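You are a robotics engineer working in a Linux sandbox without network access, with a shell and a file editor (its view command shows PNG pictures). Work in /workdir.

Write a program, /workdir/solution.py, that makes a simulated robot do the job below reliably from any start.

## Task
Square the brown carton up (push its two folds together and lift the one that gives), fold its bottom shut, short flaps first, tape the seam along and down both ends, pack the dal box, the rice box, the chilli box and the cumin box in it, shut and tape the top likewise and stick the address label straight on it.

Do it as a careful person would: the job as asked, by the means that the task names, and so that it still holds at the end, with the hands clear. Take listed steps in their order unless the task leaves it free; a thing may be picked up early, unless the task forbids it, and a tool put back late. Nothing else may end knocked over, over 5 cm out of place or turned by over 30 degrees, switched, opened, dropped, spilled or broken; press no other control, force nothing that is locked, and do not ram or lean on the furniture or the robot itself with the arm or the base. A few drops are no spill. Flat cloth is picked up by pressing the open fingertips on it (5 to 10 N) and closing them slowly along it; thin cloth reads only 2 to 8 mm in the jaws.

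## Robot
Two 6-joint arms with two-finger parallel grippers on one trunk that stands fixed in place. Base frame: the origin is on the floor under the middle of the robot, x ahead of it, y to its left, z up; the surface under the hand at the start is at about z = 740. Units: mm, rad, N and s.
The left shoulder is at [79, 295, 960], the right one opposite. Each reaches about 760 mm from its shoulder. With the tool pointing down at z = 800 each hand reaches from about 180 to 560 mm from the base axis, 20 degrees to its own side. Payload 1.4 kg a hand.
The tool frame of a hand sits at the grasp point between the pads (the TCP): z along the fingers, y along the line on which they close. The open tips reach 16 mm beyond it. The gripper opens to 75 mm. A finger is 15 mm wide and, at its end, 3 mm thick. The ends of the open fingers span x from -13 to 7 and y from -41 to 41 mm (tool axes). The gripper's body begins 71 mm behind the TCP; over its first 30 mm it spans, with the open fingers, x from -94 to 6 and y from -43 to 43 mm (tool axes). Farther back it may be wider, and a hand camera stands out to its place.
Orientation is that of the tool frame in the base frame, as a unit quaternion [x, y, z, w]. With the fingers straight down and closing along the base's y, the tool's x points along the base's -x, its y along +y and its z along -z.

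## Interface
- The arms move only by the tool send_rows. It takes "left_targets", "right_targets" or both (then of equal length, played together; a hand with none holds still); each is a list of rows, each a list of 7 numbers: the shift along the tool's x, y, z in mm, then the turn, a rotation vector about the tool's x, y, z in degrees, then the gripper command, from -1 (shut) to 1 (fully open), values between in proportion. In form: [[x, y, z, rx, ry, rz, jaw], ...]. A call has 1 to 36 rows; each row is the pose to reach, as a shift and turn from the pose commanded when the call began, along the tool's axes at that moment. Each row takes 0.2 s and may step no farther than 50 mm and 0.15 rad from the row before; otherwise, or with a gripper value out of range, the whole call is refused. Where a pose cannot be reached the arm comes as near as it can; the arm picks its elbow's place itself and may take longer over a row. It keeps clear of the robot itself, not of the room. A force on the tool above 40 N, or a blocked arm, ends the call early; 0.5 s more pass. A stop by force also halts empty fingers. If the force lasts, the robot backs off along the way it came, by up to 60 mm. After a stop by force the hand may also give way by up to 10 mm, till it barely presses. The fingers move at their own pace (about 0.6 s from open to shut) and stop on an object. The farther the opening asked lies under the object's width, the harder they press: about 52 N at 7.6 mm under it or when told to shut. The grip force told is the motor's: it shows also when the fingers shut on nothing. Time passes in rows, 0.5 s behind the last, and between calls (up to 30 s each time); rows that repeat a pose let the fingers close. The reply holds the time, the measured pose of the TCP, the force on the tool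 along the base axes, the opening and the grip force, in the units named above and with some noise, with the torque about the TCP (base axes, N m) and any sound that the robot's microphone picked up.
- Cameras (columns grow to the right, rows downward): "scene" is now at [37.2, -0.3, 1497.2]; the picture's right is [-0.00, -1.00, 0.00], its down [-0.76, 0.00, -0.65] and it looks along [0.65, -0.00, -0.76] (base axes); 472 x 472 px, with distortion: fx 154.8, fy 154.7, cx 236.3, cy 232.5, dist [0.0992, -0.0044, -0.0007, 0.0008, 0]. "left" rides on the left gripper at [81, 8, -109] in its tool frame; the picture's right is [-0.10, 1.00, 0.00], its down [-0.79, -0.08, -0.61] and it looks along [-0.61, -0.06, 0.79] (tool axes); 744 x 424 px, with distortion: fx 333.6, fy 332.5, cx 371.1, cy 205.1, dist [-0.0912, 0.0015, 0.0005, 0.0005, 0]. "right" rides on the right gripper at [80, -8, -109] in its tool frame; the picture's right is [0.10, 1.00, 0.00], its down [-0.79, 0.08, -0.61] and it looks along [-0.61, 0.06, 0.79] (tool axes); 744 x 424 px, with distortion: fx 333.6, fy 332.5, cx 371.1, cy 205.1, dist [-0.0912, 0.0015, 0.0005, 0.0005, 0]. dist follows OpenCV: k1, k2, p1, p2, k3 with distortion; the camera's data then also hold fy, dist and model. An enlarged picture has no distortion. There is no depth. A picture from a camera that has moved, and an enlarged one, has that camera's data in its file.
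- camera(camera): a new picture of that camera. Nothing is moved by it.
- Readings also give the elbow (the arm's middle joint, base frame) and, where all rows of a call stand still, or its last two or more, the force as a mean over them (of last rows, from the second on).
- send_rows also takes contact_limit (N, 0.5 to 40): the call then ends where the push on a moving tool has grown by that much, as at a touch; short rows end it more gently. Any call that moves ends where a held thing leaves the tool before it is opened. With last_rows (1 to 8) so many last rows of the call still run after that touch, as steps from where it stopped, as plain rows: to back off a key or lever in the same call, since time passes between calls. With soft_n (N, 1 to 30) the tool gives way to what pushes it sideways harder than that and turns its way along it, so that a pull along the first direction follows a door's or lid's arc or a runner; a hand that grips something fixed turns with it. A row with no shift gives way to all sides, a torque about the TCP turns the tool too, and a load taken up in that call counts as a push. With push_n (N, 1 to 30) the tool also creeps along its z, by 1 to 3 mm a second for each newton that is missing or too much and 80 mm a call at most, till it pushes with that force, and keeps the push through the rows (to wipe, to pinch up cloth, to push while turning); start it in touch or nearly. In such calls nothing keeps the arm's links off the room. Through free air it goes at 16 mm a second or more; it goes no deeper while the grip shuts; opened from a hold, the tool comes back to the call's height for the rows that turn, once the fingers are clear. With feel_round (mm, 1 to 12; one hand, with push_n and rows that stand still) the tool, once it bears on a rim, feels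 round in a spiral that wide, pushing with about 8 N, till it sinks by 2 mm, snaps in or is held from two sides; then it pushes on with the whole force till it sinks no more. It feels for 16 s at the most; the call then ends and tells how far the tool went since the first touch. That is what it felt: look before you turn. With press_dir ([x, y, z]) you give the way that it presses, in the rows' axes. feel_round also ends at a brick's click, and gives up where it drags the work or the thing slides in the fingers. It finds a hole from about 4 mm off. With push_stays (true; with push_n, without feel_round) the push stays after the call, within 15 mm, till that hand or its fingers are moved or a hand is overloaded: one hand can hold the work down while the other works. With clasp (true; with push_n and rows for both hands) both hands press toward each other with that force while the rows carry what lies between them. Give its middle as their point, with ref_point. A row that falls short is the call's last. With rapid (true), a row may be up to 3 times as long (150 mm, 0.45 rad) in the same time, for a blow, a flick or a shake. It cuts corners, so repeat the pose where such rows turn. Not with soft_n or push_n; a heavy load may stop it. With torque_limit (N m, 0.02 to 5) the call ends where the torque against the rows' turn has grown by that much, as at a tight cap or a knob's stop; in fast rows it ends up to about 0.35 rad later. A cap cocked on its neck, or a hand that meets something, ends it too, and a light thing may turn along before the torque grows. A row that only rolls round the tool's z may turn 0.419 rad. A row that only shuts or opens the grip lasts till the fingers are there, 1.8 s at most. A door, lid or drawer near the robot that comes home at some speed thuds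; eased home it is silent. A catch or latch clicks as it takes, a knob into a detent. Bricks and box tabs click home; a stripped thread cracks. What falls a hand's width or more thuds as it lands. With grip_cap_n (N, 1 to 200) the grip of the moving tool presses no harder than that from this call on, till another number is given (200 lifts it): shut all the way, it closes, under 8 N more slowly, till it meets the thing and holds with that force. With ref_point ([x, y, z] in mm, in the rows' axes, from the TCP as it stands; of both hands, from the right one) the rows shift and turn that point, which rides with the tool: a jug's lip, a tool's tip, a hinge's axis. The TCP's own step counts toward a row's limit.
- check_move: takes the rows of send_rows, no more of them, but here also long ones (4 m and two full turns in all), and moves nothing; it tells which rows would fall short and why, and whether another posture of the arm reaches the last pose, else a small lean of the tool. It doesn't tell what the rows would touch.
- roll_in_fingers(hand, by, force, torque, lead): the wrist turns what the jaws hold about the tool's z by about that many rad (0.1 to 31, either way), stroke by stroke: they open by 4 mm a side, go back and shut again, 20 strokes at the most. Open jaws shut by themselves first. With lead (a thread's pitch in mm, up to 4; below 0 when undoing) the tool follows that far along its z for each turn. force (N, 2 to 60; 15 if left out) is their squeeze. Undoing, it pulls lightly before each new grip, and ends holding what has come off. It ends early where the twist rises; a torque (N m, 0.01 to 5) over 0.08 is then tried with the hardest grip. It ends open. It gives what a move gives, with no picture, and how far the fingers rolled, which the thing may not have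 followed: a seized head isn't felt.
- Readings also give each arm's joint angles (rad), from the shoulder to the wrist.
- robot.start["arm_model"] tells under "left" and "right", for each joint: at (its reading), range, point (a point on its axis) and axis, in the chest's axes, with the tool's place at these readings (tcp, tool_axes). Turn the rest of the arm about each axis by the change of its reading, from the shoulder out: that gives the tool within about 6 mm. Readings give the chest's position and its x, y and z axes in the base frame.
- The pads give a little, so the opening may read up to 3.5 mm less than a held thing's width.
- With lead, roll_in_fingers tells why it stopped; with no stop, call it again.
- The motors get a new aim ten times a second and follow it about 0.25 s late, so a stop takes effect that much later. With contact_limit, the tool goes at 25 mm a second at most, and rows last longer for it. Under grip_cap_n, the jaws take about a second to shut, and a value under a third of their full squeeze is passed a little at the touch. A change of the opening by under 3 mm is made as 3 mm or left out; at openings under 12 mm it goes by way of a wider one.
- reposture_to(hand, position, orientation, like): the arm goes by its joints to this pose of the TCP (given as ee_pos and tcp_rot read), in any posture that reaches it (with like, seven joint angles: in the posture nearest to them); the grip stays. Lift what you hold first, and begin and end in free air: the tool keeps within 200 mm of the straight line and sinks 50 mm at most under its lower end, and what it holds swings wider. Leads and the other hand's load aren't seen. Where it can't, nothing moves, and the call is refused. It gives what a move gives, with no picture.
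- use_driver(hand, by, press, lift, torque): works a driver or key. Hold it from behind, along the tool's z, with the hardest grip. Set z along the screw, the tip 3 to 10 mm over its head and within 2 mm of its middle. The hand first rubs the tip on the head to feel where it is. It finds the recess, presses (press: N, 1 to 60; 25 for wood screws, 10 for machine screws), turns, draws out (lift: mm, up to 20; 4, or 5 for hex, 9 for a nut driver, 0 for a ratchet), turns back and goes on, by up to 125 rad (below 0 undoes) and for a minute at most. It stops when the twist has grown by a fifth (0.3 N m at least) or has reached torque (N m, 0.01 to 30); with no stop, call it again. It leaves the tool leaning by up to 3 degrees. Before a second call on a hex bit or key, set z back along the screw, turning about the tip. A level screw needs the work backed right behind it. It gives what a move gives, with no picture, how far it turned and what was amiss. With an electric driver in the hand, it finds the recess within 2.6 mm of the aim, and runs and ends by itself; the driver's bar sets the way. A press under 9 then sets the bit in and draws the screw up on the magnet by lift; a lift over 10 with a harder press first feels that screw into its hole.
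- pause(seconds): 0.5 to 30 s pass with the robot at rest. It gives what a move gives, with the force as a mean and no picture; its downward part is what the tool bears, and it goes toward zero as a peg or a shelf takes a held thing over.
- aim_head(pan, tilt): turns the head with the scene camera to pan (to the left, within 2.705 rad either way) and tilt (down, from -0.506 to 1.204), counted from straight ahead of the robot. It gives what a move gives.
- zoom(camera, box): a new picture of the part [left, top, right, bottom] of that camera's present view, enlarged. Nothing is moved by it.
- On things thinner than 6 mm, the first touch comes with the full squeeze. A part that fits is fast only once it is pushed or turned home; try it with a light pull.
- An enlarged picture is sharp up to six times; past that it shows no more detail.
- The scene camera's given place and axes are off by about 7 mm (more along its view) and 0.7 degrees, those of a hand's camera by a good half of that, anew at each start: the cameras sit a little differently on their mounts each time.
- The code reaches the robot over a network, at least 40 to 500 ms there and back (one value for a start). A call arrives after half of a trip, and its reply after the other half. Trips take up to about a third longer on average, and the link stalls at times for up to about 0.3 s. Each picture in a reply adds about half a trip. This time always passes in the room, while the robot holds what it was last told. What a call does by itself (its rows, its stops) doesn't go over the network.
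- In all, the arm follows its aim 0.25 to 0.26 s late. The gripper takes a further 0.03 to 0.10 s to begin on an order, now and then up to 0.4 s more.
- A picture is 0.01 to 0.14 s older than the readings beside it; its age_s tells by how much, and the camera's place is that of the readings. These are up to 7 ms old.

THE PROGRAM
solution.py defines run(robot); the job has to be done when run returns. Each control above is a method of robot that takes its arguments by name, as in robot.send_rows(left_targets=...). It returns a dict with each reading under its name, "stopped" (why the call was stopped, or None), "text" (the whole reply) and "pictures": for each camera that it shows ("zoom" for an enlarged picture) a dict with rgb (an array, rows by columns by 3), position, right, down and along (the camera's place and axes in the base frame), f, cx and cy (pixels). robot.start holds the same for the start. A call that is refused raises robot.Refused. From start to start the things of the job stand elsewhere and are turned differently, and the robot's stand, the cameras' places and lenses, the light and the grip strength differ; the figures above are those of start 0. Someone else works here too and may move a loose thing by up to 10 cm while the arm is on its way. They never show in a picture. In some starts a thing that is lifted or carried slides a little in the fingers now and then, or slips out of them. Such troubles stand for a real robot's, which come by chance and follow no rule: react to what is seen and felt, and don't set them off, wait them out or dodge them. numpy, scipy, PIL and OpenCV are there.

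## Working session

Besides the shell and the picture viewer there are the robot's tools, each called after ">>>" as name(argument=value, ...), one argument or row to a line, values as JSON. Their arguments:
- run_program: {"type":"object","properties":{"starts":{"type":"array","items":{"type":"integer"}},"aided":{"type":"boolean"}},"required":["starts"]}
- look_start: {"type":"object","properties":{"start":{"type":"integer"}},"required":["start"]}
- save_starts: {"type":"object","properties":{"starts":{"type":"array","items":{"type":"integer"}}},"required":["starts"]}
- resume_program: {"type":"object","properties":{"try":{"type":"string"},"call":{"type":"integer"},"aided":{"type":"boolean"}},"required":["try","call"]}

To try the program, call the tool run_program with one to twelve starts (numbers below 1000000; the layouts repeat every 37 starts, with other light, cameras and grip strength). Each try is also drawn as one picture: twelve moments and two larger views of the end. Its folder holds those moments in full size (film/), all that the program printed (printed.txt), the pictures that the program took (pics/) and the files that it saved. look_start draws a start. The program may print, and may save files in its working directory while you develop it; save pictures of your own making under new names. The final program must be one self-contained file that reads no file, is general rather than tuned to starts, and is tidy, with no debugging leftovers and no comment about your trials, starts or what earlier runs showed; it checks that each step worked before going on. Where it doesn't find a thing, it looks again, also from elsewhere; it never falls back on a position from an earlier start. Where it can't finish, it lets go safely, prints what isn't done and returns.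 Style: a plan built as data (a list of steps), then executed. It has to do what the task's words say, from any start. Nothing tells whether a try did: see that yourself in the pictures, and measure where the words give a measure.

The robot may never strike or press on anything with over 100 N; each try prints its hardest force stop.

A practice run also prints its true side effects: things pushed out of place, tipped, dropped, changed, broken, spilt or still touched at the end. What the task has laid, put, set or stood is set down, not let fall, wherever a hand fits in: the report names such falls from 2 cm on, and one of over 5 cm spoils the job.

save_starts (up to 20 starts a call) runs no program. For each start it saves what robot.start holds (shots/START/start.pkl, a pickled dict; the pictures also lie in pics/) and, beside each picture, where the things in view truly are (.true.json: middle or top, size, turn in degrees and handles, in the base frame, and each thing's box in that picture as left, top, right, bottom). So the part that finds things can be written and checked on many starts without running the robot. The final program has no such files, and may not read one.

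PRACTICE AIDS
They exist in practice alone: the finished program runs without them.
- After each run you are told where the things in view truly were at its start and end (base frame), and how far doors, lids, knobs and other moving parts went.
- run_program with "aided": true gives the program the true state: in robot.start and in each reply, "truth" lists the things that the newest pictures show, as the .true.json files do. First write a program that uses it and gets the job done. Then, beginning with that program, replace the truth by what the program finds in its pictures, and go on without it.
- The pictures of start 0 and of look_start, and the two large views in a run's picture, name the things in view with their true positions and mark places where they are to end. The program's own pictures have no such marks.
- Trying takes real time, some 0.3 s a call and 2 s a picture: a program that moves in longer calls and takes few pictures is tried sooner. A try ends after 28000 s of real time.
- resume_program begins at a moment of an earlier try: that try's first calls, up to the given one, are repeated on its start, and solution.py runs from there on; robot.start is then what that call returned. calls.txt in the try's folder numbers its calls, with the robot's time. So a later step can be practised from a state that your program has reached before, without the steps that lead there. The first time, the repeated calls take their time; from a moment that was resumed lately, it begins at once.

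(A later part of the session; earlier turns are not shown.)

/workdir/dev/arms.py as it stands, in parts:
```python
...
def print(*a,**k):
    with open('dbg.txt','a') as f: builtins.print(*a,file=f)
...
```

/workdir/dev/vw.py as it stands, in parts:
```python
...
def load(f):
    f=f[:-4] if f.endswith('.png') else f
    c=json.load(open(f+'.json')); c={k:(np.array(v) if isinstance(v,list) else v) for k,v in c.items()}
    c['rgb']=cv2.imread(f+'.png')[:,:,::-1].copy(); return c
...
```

```bash
cd /workdir; cat dev/x3.py dev/x2.py; cat dev/e10.py; cat dev/arms.py
```

```text
def run(robot):
    job = Job(robot); restore(job); rig = job.rig; eyes = TruthEyes(rig); out = []
    def keep(tag, r): out.append((tag, r['pictures'].get('zoom' if tag != 'scene' else 'scene'), r.get('truth'), {h: rig.pose(h) for h in HANDS}))
    rig.call('aim_head', pan=0, tilt=0.95)
    rig.move({h: eased(h, rig.pose(h)[0] + 40 * Z, rig.pose(h)[1]) for h in HANDS})
    rig.rest(); keep('scene', rig.call('camera', camera='scene'))
    th = {t['name']: t for t in rig.state['truth']}
    keep('left', eyes.zoom([470, 280, 770], 330)); keep('right', eyes.zoom([500, -380, 770], 330))
    keep('flat', eyes.zoom(np.array(th['brown carton inside']['top']) + [44, -80, -80], 300))
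    for n, half in (('red tape gun', 200), ('address label', 120), ('dal box', 110), ('rice box', 110), ('chilli box', 110), ('cumin box', 110)):
        if n in th: keep(n, eyes.zoom(th[n]['centre'], half))
    for x, y, z, aim, dip, roll in ((450, 110, 890, 70, 20, 0), (400, 130, 890, 65, 15, 70), (420, 120, 890, 65, 15, -70), (480, 90, 860, 50, 55, 0), (380, 250, 860, 20, 50, 50), (560, 260, 880, 10, 35, -50), (340, 70, 900, 70, 35, 0)):
        goals = {}
        for h, s in SIDE.items():
            axis = heading(-s * aim, dip); goals[h] = touch(h, np.array([x, s * y, z]), rot(axis, s * roll) @ tool(axis), gap=0)
        rig.swing(goals, hold=3)
        for h in HANDS: keep('tip ' + h, eyes.zoom(rig.tip(h), 70))
    pickle.dump(out, open('survey.pkl', 'wb'))
def run(robot):
    job = Job(robot); restore(job); rig = job.rig; job.gun = job.gun_park = Place(400, -340, -80).moved(80, -17); log(rig.pose("right")[0], rig.state["text"][-200:])
    c = Place(445, 0, 90)
    for k in range(4):
        if k == 0 or rig.gap('right') < 10:
            rig.rest('right'); job.take_gun(); rig.move(on_gun(job.gun, True, 190, True))
        rig.swing(rolling(c, -260, 0, 1007))
        try:
            rig.swing(on_gun(job.gun_park, True, 110, True), on_gun(job.gun_park, True, 30, True))
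        except Trouble as e: log('dropped', k, rig.pose('right')[0])
        job.eyes.gun(job.gun); g = gun_true(rig); log(k, rig.gap('right'), g and ((g[0] - g[1]) @ rig.pose('right')[1]).round())
        if rig.gap('right') > 10: rig.move(on_gun(job.gun, True, 190, True))
def run(robot):
    A=Arms(robot); robot.aim_head(pan=0,tilt=0.95)
    A.go({'left':(np.array([330,330,960.]),DOWN),'right':(np.array([330,-300,960.]),DOWN)}); c=A.pic('scene'); r=A.r.zoom(camera='scene',box=box_at(c,[450,0,800],330)); A.last=r
    t=T(A,'brown carton inside'); Rz=rot([0,0,1],np.radians(t['yaw']+90)); C=np.array(t['top'])*[1,1,0]+Rz@[44.5,0,0]; print(C,t)
    movebox(A,'rice box',(480,520),90)
    W=lambda y,z,x=0:C+Rz@[x,y,z]
    lean=lambda a,f=15:Rz@rot([0,1,0],D(-f))@rot([1,0,0],D(a))@DOWN
    A.go({'left':(*tipped(W(135,820),lean(-40)),-1),'right':(*tipped(W(-310,820),lean(35)),-1)},hold=2)
    BOX=box_at(c,W(0,850),280); A.mem['BOX']=BOX
    A.go({'left':tipped(W(135,736),lean(-40)),'right':tipped(W(-310,736),lean(35))},step=15,hold=2); A.rep()
    z0={h:736+A.pose(h)[0][2]-A.cmd[h][0][2] for h in SIDE}; print(z0)
    def cmd(th,out=0,P=None):
        if P is None: P=np.interp(th,[9,15,25,40,60,90],[20,15,10,5,2,1])
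        s=np.interp(th,[15,100],[0,10]); t=D(th); r=170
        Q=W(-120-s-r*np.cos(t)-out,z0['right']+r*np.sin(t)); L=W(121-s,z0['left']+np.interp(th,[40,80],[0,8])); u=unit(L-Q)
        return {'left':push('left',L,lean(-np.interp(th,[15,80],[40,50])),-P*u*[1,1,0]-[0,0,np.interp(th,[30,50],[3,0])]),'right':push('right',Q,lean(np.interp(th,[2,60],[35,50])),u*P)}
    A.path([cmd(2,15,0),cmd(2,0,3)],step=6,hold=1); A.go(cmd(2),step=12); st(A,'pushed')
    th0=2
    for th in (11,26,59,101):
        A.path([cmd(a) for a in range(th0+3,th+1,3)],hold=1); th0=th; st(A,'th%d'%th)
    A.zoom('scene',BOX)
    A.path([{**cmd(101),'left':tipped(W(170,770),lean(-50))},{**cmd(101),'left':tipped(W(260,900),lean(-40))}])
    def top(th,r,F,sh):
        return {'right':push('right',W(-130-sh-r*np.cos(D(th)),744+r*np.sin(D(th))),lean(np.interp(th,[101,135],[50,25])),[0,0,-F])}
    for th in (110,125,135):
        A.path([top(a,168,np.interp(a,[101,120],[0,4]),0) for a in range(th0+3,th+1,3)],hold=1); th0=th; st(A,'th%d'%th)
    A.zoom('scene',BOX)
    A.path([top(a,190,0,0) for a in range(135,80,-5)]+[top(80,230,0,0)],hold=2); st(A,'off'); A.zoom('scene',BOX)
import cv2, json, pickle, time
def look_pose(eye,target,up=(0,0,1),h='right'):
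    """tool pose that puts the hand camera at eye, looking at target (picture upside down)"""
    s=SIDE[h]
    Ct=np.array([[-0.10*s,1,0],[-0.79,-0.08*s,-0.61],[-0.61,-0.06*s,0.79]]).T
    u,_,vt=np.linalg.svd(Ct); Ct=u@vt
    a=unit(np.array(target,float)-eye); d=unit(np.array(up,float)-a*(np.array(up,float)@a))
    R=np.column_stack([np.cross(d,a),d,a])@Ct.T
    return np.array(eye,float)-R@[80.5,8*s,-109],R
class Arms:
    def __init__(s,robot):
        s.r=robot; s.last=robot.start; s.cmd={}
        for h in SIDE: s.sync(h)
        s.jaw={h:(1.0 if robot.start[h+'_grip_force']<2 and robot.start[h+'_finger_gap']>70 else -1.0) for h in SIDE}
        s.mem={}
        if robot.start['time']>0: s.restore()
    def key(s): return tuple(np.round(np.r_[s.last['left_ee_pos'],s.last['right_ee_pos']]))
    def save(s):
        with open('state.pkl','ab') as f: pickle.dump((s.last['time'],s.key(),s.cmd,s.jaw,s.mem),f)
    def restore(s):
        import glob; best=None
        for fn in sorted(glob.glob('/workdir/runs/*/state.pkl'))[::-1]:
            with open(fn,'rb') as f:
                while True:
                    try: e=pickle.load(f)
                    except EOFError: break
                    if -0.01<s.last['time']-e[0]<4 and np.abs(np.array(e[1])-s.key()).max()<3 and (best is None or e[0]>best[0]): best=e
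        print('restored',best and best[0],s.last['time'])
        if best: s.cmd,s.jaw,s.mem=best[2:]
    def pose(s,h): return np.array(s.last[h+'_ee_pos']),Rq(s.last[h+'_tcp_rot'])
    def sync(s,h): s.cmd[h]=s.pose(h)
    def F(s,h): return np.array(s.last[h+'_contact_force'])
    def path(s,wps,step=40,rstep=0.13,hold=0,**kw):
        rows={h:[] for h in SIDE if any(h in w for w in wps)}
        cur={h:s.cmd[h] for h in rows}; jaw=dict(s.jaw)
        for w in wps:
            n=1
            for h in rows:
                if h in w:
                    p,R=w[h][:2]; p0,R0=cur[h]
                    n=max(n,int(np.ceil(np.linalg.norm(np.array(p)-p0)/step-1e-6)),int(np.ceil(Rot.from_matrix(R0.T@R).magnitude()/rstep-1e-6)))
            for h in rows:
                p0,R0=cur[h]; p,R,*j=w.get(h,cur[h]); p=np.array(p,float)
                if j: jaw[h]=j[0]
                rv=Rot.from_matrix(R0.T@R).as_rotvec()
                for i in range(1,n+1): rows[h].append((p0+(p-p0)*i/n,R0@Rot.from_rotvec(rv*i/n).as_matrix(),jaw[h]))
                cur[h]=(p,R)
        for h in rows:
            rows[h]+=[rows[h][-1]]*hold
            ms=[ik(h,r[0],r[1]) for r in rows[h]]; k=int(np.argmin([m[1] for m in ms]))
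            if ms[k][1]<0: print('  !! unreachable',h,k,len(ms),rows[h][k][0].round(0),ms[k][0].round(2),round(ms[k][1],2))
        N=len(next(iter(rows.values())))
        for k in range(0,N,36):
            a={}
            for h in rows:
                p0,R0=s.cmd[h]
                a[h+'_targets']=[[float(v) for v in (*(R0.T@(p-p0)),*Rot.from_matrix(R0.T@R).as_rotvec(degrees=True),j)] for p,R,j in rows[h][k:k+36]]
                e=rows[h][k:k+36][-1]; s.cmd[h]=e[:2]; s.jaw[h]=e[2]
            s.last=s.r.send_rows(**a,**kw)
            with open('log.jsonl','a') as f: f.write(json.dumps({h:dict(qc=list(ik(h,*s.cmd[h])[0]),q=list(q6(s.last[h+'_joint angles'])),F=s.last[h+'_contact_force'],M=s.last[h+'_wrist_torque'],stop=s.last['stopped']) for h in SIDE})+'\n')
            extra=[l for l in s.last['text'].split('\n') if not l.startswith(('time','left_','right_','chest','head pan','left joints','right joints'))]
            if extra or s.last['stopped']: print('  ##',s.last['stopped'],extra)
            if s.last['stopped'] or any('out of reach' in l for l in extra):
                for h in rows: s.sync(h)
                break
        s.save()
        return s.last
    def go(s,tg,**kw): return s.path([tg],**kw)
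    def repo(s,h,p,R):
        q,m=ik(h,p,R)
        if m<0: print('  !! repo unreachable',h,np.round(p),q.round(2),m)
        s.last=s.r.reposture_to(hand=h,position=[float(v) for v in p],orientation=[float(v) for v in Rot.from_matrix(R).as_quat()],like=[float(v) for v in np.insert(q,2,0)])
        s.cmd[h]=(np.array(p,float),R); s.save()
    def rep(s,tag=''):
        o=[]
        for h in SIDE:
            p,R=s.pose(h); pc,Rc=s.cmd[h]
            o.append('%s p%s e%s r%s F%s g%.1f/%.0f'%(h[0],p.round(0),(p-pc).round(1),Rot.from_matrix(R@Rc.T).as_rotvec(degrees=True).round(1),s.F(h).round(1),s.last[h+'_finger_gap'],s.last[h+'_grip_force']))
        print('%s t=%.0f'%(tag,s.last['time']),' | '.join(o))
    def pic(s,cam): return s.r.camera(camera=cam)['pictures'][cam]
    def zoom(s,cam,box): return s.r.zoom(camera=cam,box=[int(b) for b in box])['pictures']['zoom']
def camR(c): return np.array([c['right'],c['down'],c['along']]).T
def proj(c,P):
    X=(np.atleast_2d(P)-c['position'])@camR(c); x,y=X[:,0]/X[:,2],X[:,1]/X[:,2]; r2=x*x+y*y; k=c.get('dist',np.zeros(5))
    g=1+k[0]*r2+k[1]*r2*r2
    return np.column_stack([c['f']*(x*g+2*k[2]*x*y+k[3]*(r2+2*x*x))+c['cx'],c.get('fy',c['f'])*(y*g+k[2]*(r2+2*y*y)+2*k[3]*x*y)+c['cy']])
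def zoom_at(A,c,P,half,cam='scene'):
    u=proj(c,P)[0]; H,W=c['rgb'].shape[:2]; w=half*c['f']/np.linalg.norm(np.array(P)-c['position']); hh=w*H/W
    return A.zoom(cam,[max(0,u[0]-w),max(0,u[1]-hh),min(W,u[0]+w),min(H,u[1]+hh)])
np.set_printoptions(suppress=True,linewidth=200)
def T(A,name,key=None):
    for t in A.last.get('truth',[]):
        if t['name']==name: return t if key is None else t.get(key)
def carton_state(A,tag='',box=None,cam=True):
    if box is not None: r=A.r.zoom(camera='scene',box=box)
    else: r=A.r.camera(camera='scene')
    o=[]
    for t in r.get('truth',[]):
        n=t['name']
        if n.startswith('brown'):
            n=''.join(w[0] for w in n.split()[2:]) or 'C'
            o.append('%s:%s'%(n,t['now']) if 'now' in t else '%s:%s/%s/%s'%(n,t.get('centre',t.get('top')),t.get('yaw'),t.get('tilt')))
    print('   ',tag,' '.join(o)); A.truth=r.get('truth',[])
    return r
def tipped(tip,R,ext=16): return np.array(tip,float)-R@[-3,0,ext],R

def jac(h,q):
    p,R=fk(h,q); J=np.zeros((6,6))
    for i in range(6):
        d=np.zeros(6); d[i]=1e-5; p2,R2=fk(h,q+d); J[:3,i]=(p2-p)/1e-5/1000; J[3:,i]=Rot.from_matrix(R2@R.T).as_rotvec()/1e-5
    return J
KP=np.array([80,80,80,10,10,10.])
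def forced(h,p,R,F,at=None):
    """command that leaves the tool at (p,R) while it pushes with F"""
    q,_=ik(h,p,R); F=np.array(F,float); M=np.zeros(3) if at is None else np.cross((np.array(at)-p)/1000,F)
    return fk(h,q+jac(h,q).T@np.r_[F,M]/KP)
def tstate(A):
    o=[]
    for t in A.last.get('truth',[]):
        n=t['name']
        if n.startswith('brown') and not n.endswith('inside'):
            n=''.join(w[0] for w in n.split()[2:]) or 'C'
            o.append('%s:%s'%(n,t['now']) if 'now' in t else '%s:%s/%s/%s'%(n,t.get('centre'),t.get('yaw'),t.get('tilt')))
    return ' '.join(sorted(o))
import builtins
def print(*a,**k):
    with open('dbg.txt','a') as f: builtins.print(*a,file=f)
def hand_pts(gap=0,h='right'):
    P=[]
    for z,x0,t in ((16,-6,3),(0,-22,5),(-20,-42,13),(-40,-65,25),(-50,-94,28),(-65,-94,28)):
        for x in np.linspace(x0,7,4):
            for s in (1,-1): P+=[[x,s*(gap/2+t),z],[x,s*gap/2,z]]
    P+=[[x,y,z] for x in np.linspace(-94,6,5) for y in (-43,-20,20,43) for z in (-70,-88)]
    P+=[[-44+30*np.cos(a),30*np.sin(a),z] for a in np.arange(0,6.28,0.785) for z in (-110,-140,-170,-195)]
    P+=[[x,8*SIDE[h]+y,z] for x in (65,95) for y in(-12,12) for z in (-105,-132)]+[[30,0,-120]]
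    return np.array(P,float)
def box_dist(P,c,size,yaw):
    Q=np.abs((P-c)@rot([0,0,1],yaw))-np.array(size)/2
    return (np.linalg.norm(np.maximum(Q,0),axis=1)+np.minimum(Q.max(1),0)).min()
def truth_of(s):
    th={}
    for cc in ['scene','right','left']:
        for t in json.load(open('/workdir/shots/%d/pics/000_%s.true.json'%(s,cc)))['things']: th[t['name']]=t
    return th
Z=np.array([0,0,1.])
def gun_truth(A):
    t=T(A,'red tape gun'); return None if t is None else (t['centre'],t['yaw'],t['tilt'])
def gun_axes(yaw):
    u=np.array([np.cos(yaw),np.sin(yaw),0]); return u,np.cross(u,Z)
def gunpose(d,alpha,roller,ug=-55):
    a=np.radians(alpha)
    u=-np.sin(a)*d-np.cos(a)*Z; v=np.cos(a)*d-np.sin(a)*Z; w=np.cross(v,u)
    return np.array(roller,float)+(ug-141)*u+(17-50)*v-6*w,frame(-w,x=u)
def box_at(c,P,half):
    u=proj(c,P)[0]; w=half*c['f']/np.linalg.norm(np.array(P)-c['position'])
    return [int(v) for v in (max(0,u[0]-w),max(0,u[1]-w),min(472,u[0]+w),min(472,u[1]+w))]
def loaded(h,p,R,loads):
    q,_=ik(h,p,R); w=np.zeros(6)
    for F,at in loads: w+=np.r_[F,np.cross((np.array(at)-p)/1000,F)]
    return fk(h,q+jac(h,q).T@w/KP)
def gun_cmd(d,al,P,F=(0,0,0)):
    p,R=gunpose(d,al,P); return loaded('right',p,R,[(np.array([0,0,3.8]),p+R@[60,0,-6]),(np.array(F,float),P)])
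def cstate(A):
    o={}
    for t in A.last.get('truth',[]):
        n=t['name']
        if n.startswith('brown'):
            n=''.join(w[0] for w in n.split()[2:]) or 'C'
            o[n]=t['now'] if 'now' in t else (t.get('centre',t.get('top')),t.get('yaw'),t.get('tilt'))
    return ' '.join('%s:%s'%(k,str(o[k]).replace('.0','').replace(' ','')) for k in ('C','i','lw','rw','bw','lbf','rbf','fbf','bbf','ltf','rtf','ftf','btf') if k in o)
def st(A,tag): A.rep(tag); print('     ',cstate(A))
def push(h,tip,R,F=(0,0,0),jaw=None):
    p,R=tipped(tip,R); c=loaded(h,p,R,[(np.array(F,float),np.array(tip,float))])
    return c if jaw is None else (*c,jaw)
D=np.radians
def hv(psi): return np.array([np.cos(psi),np.sin(psi),0.])
def cframe(A):
    t=T(A,'brown carton'); return np.array(t['centre'],float),D(t['yaw']+180)
def spit(C,psi,roll,F,out=0,tilt=4,jaw=0.9,w=0.5,dl=(0,0,0)):
    """three-point clasp about the long axis through C"""
    e=hv(psi); f=hv(psi-np.pi/2); z=unit(e-Z*np.tan(D(tilt)))
    R=rot(z,D(roll))@frame(z,x=f)
    Rl=frame(unit(-e+0.35*f-0.55*Z),x=-f)
    return {'right':push('right',C-e*(122+out),R,e*F+Z*w,jaw),'left':push('left',C+e*(122+out)+dl,Rl,-e*F+Z*w,-1)}
def yawed(a,pitch=0): return rot(Z,a)@rot([0,1,0],-pitch)@DOWN
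def movebox(A,name,to,yaw_to,h='left'):
    t=T(A,name); c=np.array(t['centre'],float); a=(D(t['yaw'])+np.pi/2)%np.pi-np.pi/2; b=a+(D(yaw_to)-a+np.pi/2)%np.pi-np.pi/2
    z=740+t['size'][2]-15; P=lambda p,dz=0:np.array([p[0],p[1],z+dz])
    A.path([{h:(P(c,100),yawed(a),1)},{h:(P(c),yawed(a))}],hold=1); A.go({h:(P(c),yawed(a),-1)},hold=3,grip_cap_n=15)
    A.path([{h:(P(c,85),yawed(a))},{h:(P(to,85),yawed(b))},{h:(P(to,2),yawed(b))}],hold=1); A.path([{h:(P(to,2),yawed(b),1)}]*3+[{h:(P(to,120),yawed(b))}],grip_cap_n=200)
def cframe(A,lying=True):
    t=T(A,'brown carton inside'); psi=D(t['yaw']+180)
    return np.array(t['top'],float)+lying*44.5*hv(psi-np.pi/2),psi
def tip(A,h):
    p,R=A.pose(h); return p+R@[-3,0,16]
def walls(A):
    o=[]
    for h,n in (('left','brown carton left wall'),('right','brown carton right wall')):
        t=T(A,n)
        if t: o.append('%s tip-wall %s'%(h[0],(tip(A,h)-t['centre']).round(0)))
    t=T(A,'brown carton'); print('      ',*o,t and (t['yaw'],t['tilt']),T(A,'brown carton left wall','now'))
def spit(C,psi,roll,F,out=0,tilt=4,jaw=0.9,w=0.5,ljaw=-1,ll=(0.2,0.25)):
    e=hv(psi); f=hv(psi-np.pi/2); z=unit(e-Z*np.tan(D(tilt))); zl=unit(-e+ll[0]*f-ll[1]*Z)
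    R=rot(z,D(roll))@frame(z,x=f); Rl=rot(zl,-D(roll+70))@frame(zl,x=f)
    return {'right':push('right',C-e*(122+out),R,e*F+Z*w,jaw),'left':push('left',C+e*(122+out),Rl,-e*F+Z*w,ljaw)}
def spit(C,psi,roll,F,out=0,lean=((0.07,0.1),(0.07,0.1)),jaw=(-1,0.9),w=0.5):
    e=hv(psi); f=hv(psi-np.pi/2); o={}
    for (h,s),l,j in zip(SIDE.items(),lean,jaw):
        z=unit(-s*e+l[0]*f-l[1]*Z); R=rot(z,-s*D(roll))@frame(z,x=f)
        o[h]=push(h,C+s*e*(122+out),R,-s*e*F+Z*w,j)
    return o
def shortf(C,psi,zh,ang,r=60,lift=0,F=0,fw=0.3,jaw=-1,hs=SIDE):
    e=hv(psi); f=hv(psi-np.pi/2); o={}; a=D(ang); pit=D(np.interp(ang,[0,60,90,150],[12,15,25,65]))
    for h in hs:
        s=SIDE[h]; u=-s*e*np.sin(a)+Z*np.cos(a); n=s*e*np.cos(a)+Z*np.sin(a)
        z=unit(-s*e*np.cos(pit)-Z*np.sin(pit)+fw*f)
        o[h]=push(h,C*[1,1,0]+s*e*118+Z*zh+u*r+n*(6+lift),frame(z,y=s*f),-n*F,jaw)
    return o
def longf(C,psi,zh,ang,r=65,lift=0,F=0,s0=0,jaw=-1,hs=SIDE,lean=0.12):
    e=hv(psi); f=hv(psi-np.pi/2); o={}; a=D(ang)
    for h in hs:
        s=SIDE[h]; u=s*f*np.sin(a)+Z*np.cos(a); n=-s*f*np.cos(a)+Z*np.sin(a)
        z=unit(-s*e-lean*n+0.15*f*np.sin(a)-0.05*Z)
        o[h]=push(h,C*[1,1,0]-s*f*83+s*e*s0+Z*zh+u*r+n*(14+lift),frame(z,x=-n),-n*F,jaw)
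    return o
def holdf(C,psi,zh,s,F,gap=50,pit=20,dx=0,fw=0.15):
    e=hv(psi); f=hv(psi-np.pi/2); z=unit(-e*np.cos(D(pit))-Z*np.sin(D(pit))+fw*f); R=frame(z,y=f-z*(f@z)); R=frame(z,y=np.cross(z,-Z))
    P=C*[1,1,0]+e*s+f*dx+Z*zh; p=P-R@[7,0,16]
    return {'left':(*loaded('left',p,R,[(-Z*F,P)]),gap/37.5-1)}
def swing(A,tg,**kw):
    q0={h:ik(h,*A.cmd[h])[0] for h in tg}; q1={h:ik(h,*tg[h][:2])[0] for h in tg}
    n=int(np.ceil(max(np.abs(q1[h]-q0[h]).max() for h in tg)/0.1))+1
    return A.path([{h:(*fk(h,q0[h]+(q1[h]-q0[h])*k/n),*tg[h][2:]) for h in tg} for k in range(1,n+1)],**kw)
def gun_true(A):
    """true roller place, alpha and lean from the aid"""
    from scipy.optimize import least_squares
    t=T(A,'red tape gun')
    if t is None or 'handles' not in t: return None
    p,R=A.pose('right'); u0,w0=R[:,0],-R[:,2]; G0=np.column_stack([u0,np.cross(u0,w0),w0]); c=np.array(t['centre'],float)
    def f(x):
        G=Rot.from_rotvec(x).as_matrix()@G0
        return np.r_[G@HND-(t['handles'][0]-c),1.5*(np.degrees(np.arccos(G[2,2]))-t['tilt']),(G[:2,0]@[-np.sin(D(t['yaw'])),np.cos(D(t['yaw']))])*90,x*2]
    x=least_squares(f,np.zeros(3)).x; G=Rot.from_rotvec(x).as_matrix()@G0
    return c+G@[141,50,0],np.degrees(x),p+G0@[196,33,6]
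HND=np.array([-93.5,17,0.])
def gst(A,tag,C,d):
    g=gun_true(A); f=np.cross(d,Z); loc=lambda P:np.array([(P-C)@d,(P-C)@f,P[2]]).round(0)
    st(A,tag)
    if g: print('      roller true',loc(g[0]),'read',loc(g[2]),'rot err',g[1].round(1))
```

```bash
cd /workdir; cat dev/e11.py dev/e12.py dev/e13.py dev/e14.py | head -230
```

```text
def run(robot):
    A=Arms(robot); BOX=A.mem['BOX']; C,psi=np.array([446,97,0.]),D(79); P=lambda z,dy=0:C*[1,1,0]+[0,dy,z]
    L=((0.7,0.4),(0.07,0.2)); r0=60
    s=spit(P(900),psi,r0,0,50,L); A.repo('right',*s['right'][:2]); A.repo('left',*s['left'][:2]); A.go(s); A.go(spit(P(830),psi,r0,0,40,L))
    A.path([spit(P(830),psi,r0,0,10,L),spit(P(830),psi,r0,2,0,L)],step=8,hold=1)
    C,psi=np.array([470,0,0.]),D(90); L=((0.4,0.3),(0.12,0.12))
    A.go(spit(P(830),psi,r0,3,0,L,w=0),step=12,hold=1); A.zoom('scene',BOX); A.rep('moved'); walls(A); print(cstate(A)); L=((0.12,0.09),(0.12,0.09))
    A.go(spit(P(830),psi,25,0,15,L,w=0),step=12,hold=1); A.zoom('scene',BOX); A.rep('free'); walls(A); print(cstate(A))
    A.go(spit(P(832),psi,25,0,5,L,w=0),step=8,hold=1)
    A.go(spit(P(832),psi,25,10,0,L),step=8,hold=1); A.rep('clasp'); walls(A)
    A.go(spit(P(920),psi,25,10,0,L),step=12,hold=1); A.rep('up'); walls(A)
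    for r in (28,35,50,70,90,115):
        A.go(spit(P(920),psi,r,10,0,L),step=12,rstep=0.08,hold=1); A.rep('r%d'%r); walls(A)
        if r in (50,115): A.zoom('scene',BOX)
def run(robot):
    A=Arms(robot); A.mem['BOX']=BOX=box_at(A.pic('scene'),[470,0,900],260); C,psi=np.array([470,0,0.]),D(90); P=lambda z,dx=0:C*[1,1,0]+[dx,0,z]
    L=((0.12,0.09),(0.06,0.06))
    def sp(z,F,out=0,w=0.5,dx=8):
        a,b=spit(P(z,dx),psi,115,F,out,L,w=w),spit(P(z,-dx),psi,115,F,out,L,w=w); return {'left':a['left'],'right':b['right']}
    A.zoom('scene',BOX); A.go(sp(900,10),step=8,hold=1); st(A,'sq')
    A.go(sp(872,10,w=0),step=6,hold=1); st(A,'down'); A.path([sp(872,0,w=0),sp(872,0,25,w=0)],step=8,hold=1); st(A,'free'); A.zoom('scene',BOX)
    A.go(shortf(C,psi,931,0,60,25))
    a0=0
    for a1 in (60,90,120,150):
        A.path([shortf(C,psi,931,a) for a in range(a0,a1+1,10)],step=15,hold=1); st(A,'f%d'%a1); A.zoom('scene',BOX)
        a0=max(0,a1-80); A.path([shortf(C,psi,931,a) for a in range(a1,a0-1,-10)],step=15,hold=2); st(A,'back')
    A.zoom('scene',BOX)
def run(robot):
    A=Arms(robot); BOX=A.mem['BOX']; C,psi=np.array([476,5,0.]),D(90); A.zoom('scene',BOX)
    A.path([shortf(C-[10,0,0],psi,929,a,F=np.interp(a,[90,130],[0,4])) for a in range(70,161,10)],step=15,hold=1); st(A,'f160')
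    A.path([shortf(C-[10,0,0],psi,929,a) for a in range(150,39,-10)],step=20,hold=2); st(A,'back')
    A.go(shortf(C,psi,929,10,60,50)); A.go({**longf(C,psi,929,0,lift=25,s0=150,lean=-0.3,hs=['right']),**longf(C,psi,929,0,lift=25,s0=150,lean=0.4,hs=['left'])}); A.go({**longf(C,psi,929,0,lift=22,s0=20,lean=-0.05,hs=['right']),**longf(C,psi,929,0,lift=25,s0=20,lean=0.2,hs=['left'])}); A.go(longf(C,psi,929,0,lift=12,s0=0),hold=1); st(A,'ready'); A.zoom('scene',BOX)
    A.go(longf(C,psi,929,0),step=8); a0=0
    for a1 in (20,45,70,90):
        A.path([longf(C,psi,929,a,F=np.interp(a,[0,15],[0,4])) for a in range(a0+5,a1+1,5)],step=15,hold=1); st(A,'l%d'%a1); A.zoom('scene',BOX); a0=a1
def run(robot):
    A=Arms(robot); BOX=A.mem['BOX']; C,psi=np.array([481,-5,0.]),D(83); A.zoom('scene',BOX)
    for F in (7,10):
        A.go(longf(C,psi,929,90,F=F,lean=0.25),step=10,hold=2); st(A,'F%d'%F)
    A.zoom('scene',BOX)
    A.go(holdf(C,psi,931,45,9,0,dx=-22),step=10,hold=1); st(A,'h0')
    A.go(holdf(C,psi,931,45,10,44,dx=0),step=4,hold=2); st(A,'h1')
    A.go({**holdf(C,psi,931,45,14,44),**longf(C,psi,929,90,lift=30,hs=['right'])},step=10,hold=2); st(A,'h2'); A.zoom('scene',BOX)
    A.go({'right':(np.array([420,-300,960.]),yawed(0,0.5),0.5)}); st(A,'away'); A.zoom('scene',BOX)
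    G=np.array([477,-354,769.]); u,v=gun_axes(D(3)); H=G-80*u+17*v; R=frame(-Z,x=-u)
    A.path([{'right':(H+[0,0,120],R,0.5)},{'right':(H+[0,0,60],R)}]); A.go({'right':(H+[0,0,-6],R)},step=15,hold=2); A.go({'right':(H+[0,0,-6],R,-1)},hold=3); A.rep('shut')
    A.go({'right':(H+[0,0,30],R)},step=15); u,v=gun_axes(D(-75)); R=frame(-Z,x=-u); H=np.array([400,-330,769.])
    A.go({'right':(H+[0,0,30],R)}); A.go({'right':(H+[0,0,-6],R)},step=10,hold=2);A.go({'right':(H+[0,0,-6],R,0.5)},hold=2);A.go({'right':(H+[0,0,90],R)})
    A.last=robot.zoom(camera='scene',box=box_at(A.pic('scene'),H,260)); print(gun_truth(A))
    A.go({'right':(H+[0,0,91],R)}); A.mem['G']=gun_truth(A); A.save()
```

View /workdir/start0/pics/000_scene.png

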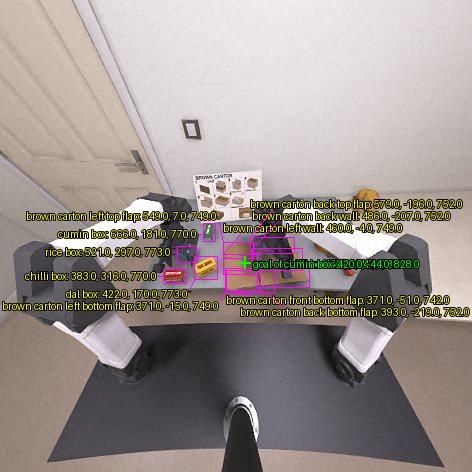

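```bash
cd /workdir; cat dev/vw.py dev/dry2.py dev/clear.py | head -120; python3 - <<'E'
import pickle,numpy as np,cv2
out=[]
for s in (0,3,7,13,17,20,24,29):
    d=pickle.load(open(f'runs/054_start{s}/survey.pkl','rb'))
    if s==0:
        for t,p,tr,po in d[:10]: print(t,p['rgb'].shape,p['f'],p['cx'],p['cy'],list(p.keys()) if t in('scene','left') else '')
    out.append(cv2.resize(d[0][1]['rgb'][120:340,60:412],None,fx=2,fy=2,interpolation=cv2.INTER_CUBIC))
m=np.vstack([np.hstack(out[i:i+2]) for i in range(0,8,2)])
cv2.imwrite('v/a.png',m[...,::-1])
E
```

```text
import sys; sys.path.insert(0,'/workdir/dev')
exec(open('/workdir/dev/kin.py').read()); exec(open('/workdir/dev/arms.py').read())
def load(f):
    f=f[:-4] if f.endswith('.png') else f
    c=json.load(open(f+'.json')); c={k:(np.array(v) if isinstance(v,list) else v) for k,v in c.items()}
    c['rgb']=cv2.imread(f+'.png')[:,:,::-1].copy(); return c
def ortho(c,O,U,V,ur,vr,s=2,grid=20):
    us=np.arange(ur[0],ur[1],1/s); vs=np.arange(vr[0],vr[1],1/s)
    P=np.array(O,float)+us[None,:,None]*np.array(U,float)+vs[:,None,None]*np.array(V,float)
    m=proj(c,P.reshape(-1,3)).reshape(len(vs),len(us),2).astype(np.float32)
    im=cv2.remap(c['rgb'],m[...,0],m[...,1],cv2.INTER_CUBIC)[:,:,::-1].copy()
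    if grid:
        o=im.copy()
        for u in range(int(np.ceil(ur[0]/grid))*grid,int(ur[1]),grid):
            x=int((u-ur[0])*s); cv2.line(o,(x,0),(x,im.shape[0]),(255,255,0),1); cv2.putText(im,str(u),(x+1,10),0,0.33,(0,255,255),1)
        for v in range(int(np.ceil(vr[0]/grid))*grid,int(vr[1]),grid):
            y=int((v-vr[0])*s); cv2.line(o,(0,y),(im.shape[1],y),(255,255,0),1); cv2.putText(im,str(v),(0,y-1),0,0.33,(0,255,255),1)
        im=cv2.addWeighted(im,0.8,o,0.2,0)
    return im
def ray(c,u):
    u=np.atleast_2d(np.array(u,float)); k=c.get('dist',np.zeros(5))
    K=np.array([[c['f'],0,c['cx']],[0,c.get('fy',c['f']),c['cy']],[0,0,1]])
    x=cv2.undistortPoints(u.reshape(-1,1,2),K,k).reshape(-1,2)
    d=np.column_stack([x,np.ones(len(x))])@camR(c).T
    return d/np.linalg.norm(d,axis=1)[:,None]
def onz(c,u,z):
    d=ray(c,u); return c['position']+d*((z-c['position'][2])/d[:,2])[:,None]
"""dry2.py [run call] : runs solution.py against a kinematic stand-in; reports reach and clearances"""
import sys,pickle,os,builtins,traceback,numpy as np
g={}; exec(open('/workdir/solution.py').read(),g); Rot=g['Rotation']; SIDE=g['SIDE']
seen=set()
def log(*a):
    if '!!' in str(a[0]): print(*a)
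g['log']=log; g['save_state']=lambda r:None
def hand_pts(gap,h):
    P=[]
    for z,x0,t in ((16,-6,3),(0,-22,5),(-20,-42,13),(-40,-65,25),(-50,-94,28),(-65,-94,28)):
        for x in np.linspace(x0,7,4):
            for s in (1,-1): P+=[[x,s*(gap/2+t),z],[x,s*gap/2,z]]
    P+=[[x,y,z] for x in np.linspace(-94,6,5) for y in (-43,-20,0,20,43) for z in (-70,-88)]
    P+=[[-44+30*np.cos(a),30*np.sin(a),z] for a in np.arange(0,6.28,0.785) for z in (-110,-140,-170,-195)]
    P+=[[x,8*SIDE[h]+y,z] for x in (65,95) for y in(-12,12) for z in (-105,-132)]+[[30,0,-120]]
    return np.array(P,float)
def body(h,p,R,gap):
    P=p+hand_pts(gap,h)@R.T; j=g['chain'](h,g['solve'](h,p,R)[0])[2]; a=[j[k][0] for k in (2,3,4)]
    L=np.vstack([np.linspace(a[0],a[1],8),np.linspace(a[1],a[2],3)])
    return np.vstack([P,L]),np.r_[np.zeros(len(P)),np.full(len(L),35.)]
class Fake:
    class Refused(Exception): pass
    def __init__(s,aim,t): s.c={h:list(aim[h]) for h in aim}; s.t=t; s.n=0; s.start=s.rd(); s.rows=[]
    def rd(s):
        o={'time':s.t,'stopped':None,'text':'heard: rip','truth':g.get('DRYTRUTH',[])}
        for h,(p,R,gap) in s.c.items():
            o.update({h+'_ee_pos':list(p),h+'_tcp_rot':Rot.from_matrix(R).as_quat(),h+'_contact_force':[0,0,0],h+'_wrist_torque':[0,0,0],h+'_finger_gap':max(gap,g.get('DRYGAP',{'left':46,'right':22})[h]),h+'_grip_force':0})
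        o['pictures']={k:dict(position=np.array([37,0,1497.]),right=[0,-1,0],down=[-.76,0,-.65],along=[.65,0,-.76],f=155,cx=236,cy=232) for k in ('scene','left','right','zoom')}
        return o
    def send_rows(s,**k):
        c0={h:list(v) for h,v in s.c.items()}; hs=[h for h in SIDE if h+'_targets' in k]; n=len(k[hs[0]+'_targets']); low=near=1e9; s.n+=1
        for i in range(n):
            for h in hs:
                r=np.array(k[h+'_targets'][i]); p,R,_=c0[h]; new=[p+R@r[:3],R@Rot.from_rotvec(r[3:6],degrees=True).as_matrix(),(r[6]+1)*37.5]
                assert np.linalg.norm(new[0]-s.c[h][0])<50 and Rot.from_matrix(new[1].T@s.c[h][1]).magnitude()<0.15
                s.c[h]=new
            B={h:body(h,*s.c[h]) for h in SIDE}; low=min(low,*[(B[h][0][:,2]-B[h][1]).min() for h in hs])
            near=min(near,(np.linalg.norm(B['left'][0][:,None]-B['right'][0][None],axis=2)-B['left'][1][:,None]-B['right'][1]).min())
            s.rows.append(([f.name+':%d'%f.lineno for f in traceback.extract_stack() if f.name not in ('<module>','run','send','send_rows','call','move','swing')],{h:B[h][0] for h in SIDE}))
        if low<750 or near<25: print('  low %.0f near %.0f'%(low,near),s.rows[-1][0])
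        s.t+=n*.2+.7; return s.rd()
    def __getattr__(s,n): return lambda **k:s.rd()
best=None
if len(sys.argv)>2:
    run,call=sys.argv[1],int(sys.argv[2]); t=[float(l.split()[1]) for l in open('/workdir/runs/%s/calls.txt'%run) if l.split()[0]==str(call)][0]
    for r in [run]+sorted(os.listdir('/workdir/runs'))[::-1]:
        fn='/workdir/runs/%s/state2.pkl'%r
        if best or not os.path.exists(fn): continue
        for e in g['states'](fn):
            if -0.06<t-e[0]<4: best=e
def restore(job):
    g['JOB'][0]=job
    if best: job.rig.aim=g['unpack'](best[2]); vars(job).update(g['unpack'](best[3]))
g['restore']=restore; g['Eyes']=g['TruthEyes']; os.makedirs('/tmp/dry',exist_ok=True); os.chdir('/tmp/dry')
F=Fake(g['unpack'](best[2]) if best else {h:r._replace(gap=75) for h,r in g['REST'].items()},0); g['raw_run'](F); print('dry ok',round(F.t),'s',F.n,'calls')
pickle.dump(F.rows,open('/tmp/dry/rows.pkl','wb'))
exec(open('/workdir/dev/kin.py').read()+open('/workdir/dev/arms.py').read()); import builtins; print=builtins.print
def arm_spheres(h,p,R,gap=0):
    q,m=ik(h,p,R); _,_,S,E,F,W=fk(h,q,True); o=[]
    for a,b,r in ((S,E,50),(E,F,47),(F,W,45)):
        o+=[[*(a+(b-a)*t),r] for t in np.linspace(0,1,8)]
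    o+=[[*(p+R@x),3] for x in hand_pts(gap,h)]
    return np.array(o),m
def gpose(d,al,roller,beta=30,ug=-62):
    a=D(al); b=D(beta); u=-np.sin(a)*d-np.cos(a)*Z; v=np.cos(a)*d-np.sin(a)*Z; w=np.cross(v,u)
    return np.array(roller,float)+(ug-141)*u-33*v-6*w,frame(-w*np.cos(b)-u*np.sin(b),x=u),(u,v,w)
def gun_spheres(roller,ax):
    u,v,w=ax; P=lambda a,b,c=0:roller+(a-141)*u+(b-50)*v+c*w
    o=[[*P(a,17),20] for a in range(-140,-20,15)]+[[*P(34+45*np.cos(t),-7.5+45*np.sin(t),c),12] for t in np.arange(0,6.28,.4) for c in (-18,18)]+[[*P(141,50,c),13] for c in (-18,0,18)]
    return np.array(o)
def sep(a,b): return (np.linalg.norm(a[:,None,:3]-b[None,:,:3],axis=2)-a[:,None,3]-b[None,:,3]).min()
scene (472, 472, 3) 154.8 236.3 232.5 ['position', 'right', 'down', 'along', 'f', 'cx', 'cy', 'fy', 'dist', 'model', 'age_s', 'rgb']
left (472, 472, 3) 644.0 445.9 191.6 ['position', 'right', 'down', 'along', 'f', 'cx', 'cy', 'age_s', 'rgb']
right (472, 472, 3) 678.7 -52.4 210.4 
flat (472, 472, 3) 693.2 140.2 175.2 
red tape gun (472, 472, 3) 1219.2 -452.7 228.2 
address label (472, 472, 3) 2120.7 -569.7 705.5 
dal box (472, 472, 3) 1789.1 611.4 29.1 
rice box (472, 472, 3) 1983.4 915.1 197.7 
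chilli box (472, 472, 3) 1896.6 994.6 -78.3 
cumin box (472, 472, 3) 2107.8 638.1 459.5 
```

View /workdir/v/a.png

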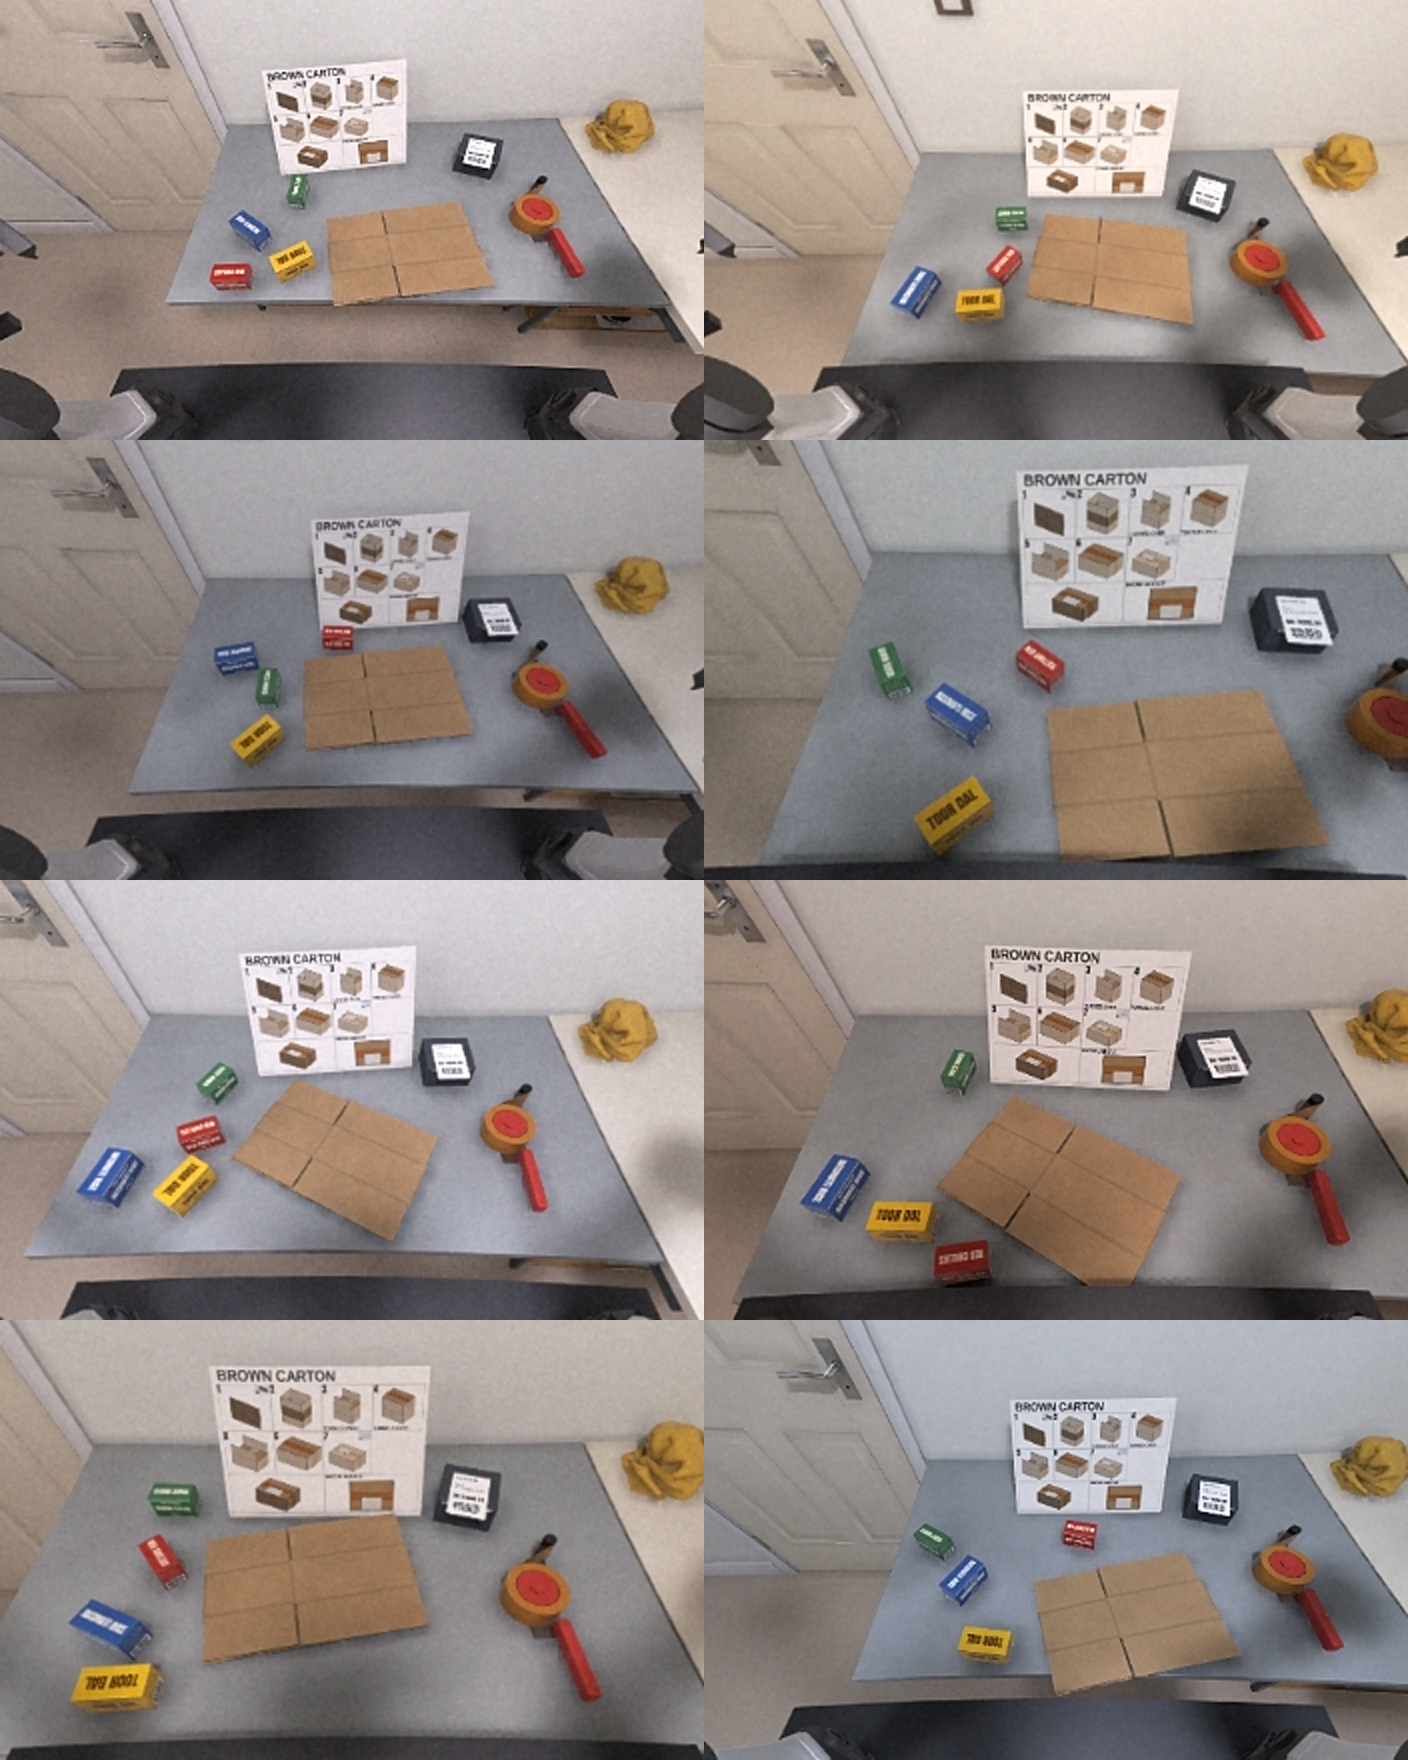

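```bash
cd /workdir; python3 - <<'E'
import pickle,numpy as np,cv2,json
d=pickle.load(open('runs/054_start13/survey.pkl','rb'))
for t in d[0][2]:
    if not t['name'].startswith('brown carton ') or 'inside' in t['name']: print({k:v for k,v in t.items() if k!='box'})
j=json.load(open('shots/13/pics/000_scene.true.json')); print([k for k in j], [t['name'] for t in j['things'] if 'goal' in t['name']])
ims=[]
for s in (13,24):
    d=pickle.load(open(f'runs/054_start{s}/survey.pkl','rb')); ims+=[p['rgb'] for t,p,_,_ in d if t in ('address label',)]
ims.append([p['rgb'] for t,p,_,_ in d if t=='red tape gun'][0])
cv2.imwrite('v/a.png',np.hstack(ims)[...,::-1])
E
ls v | head -50
```

```text
{'name': 'brown carton', 'centre': [325.0, -120.0, 742.0], 'size': [240.0, 101.0, 4.0], 'yaw': -84.0, 'tilt': 0, 'foot_top_z': [740.0, 743.0]}
{'name': 'dal box', 'centre': [245.0, 145.0, 773.0], 'size': [100.0, 50.0, 66.0], 'yaw': -52.0, 'tilt': 0, 'foot_top_z': [740.0, 806.0]}
{'name': 'brown carton inside', 'top': [281.0, -124.0, 828.0], 'size': [228.0, 158.0], 'yaw': -84.0}
{'name': 'rice box', 'centre': [417.0, 166.0, 773.0], 'size': [100.0, 50.0, 66.0], 'yaw': -124.0, 'tilt': 0, 'foot_top_z': [740.0, 806.0]}
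{'name': 'chilli box', 'centre': [527.0, 24.0, 770.0], 'size': [85.0, 45.0, 60.0], 'yaw': -130.0, 'tilt': 0, 'foot_top_z': [740.0, 800.0]}
{'name': 'cumin box', 'centre': [512.0, 305.0, 770.0], 'size': [85.0, 45.0, 60.0], 'yaw': -153.0, 'tilt': 0, 'foot_top_z': [740.0, 800.0]}
{'name': 'address label', 'centre': [612.0, -475.0, 815.0], 'size': [76.0, 114.0, 0.0], 'yaw': -94.0, 'tilt': 0, 'foot_top_z': [814.0, 816.0]}
{'name': 'red tape gun', 'centre': [383.0, -585.0, 769.0], 'size': [307.0, 125.0, 58.0], 'yaw': 3.0, 'tilt': 0, 'foot_top_z': [740.0, 798.0], 'handles': [[290.0, -608.0, 769.0]]}
['time_s', 'things'] []
a.png
b.png
```

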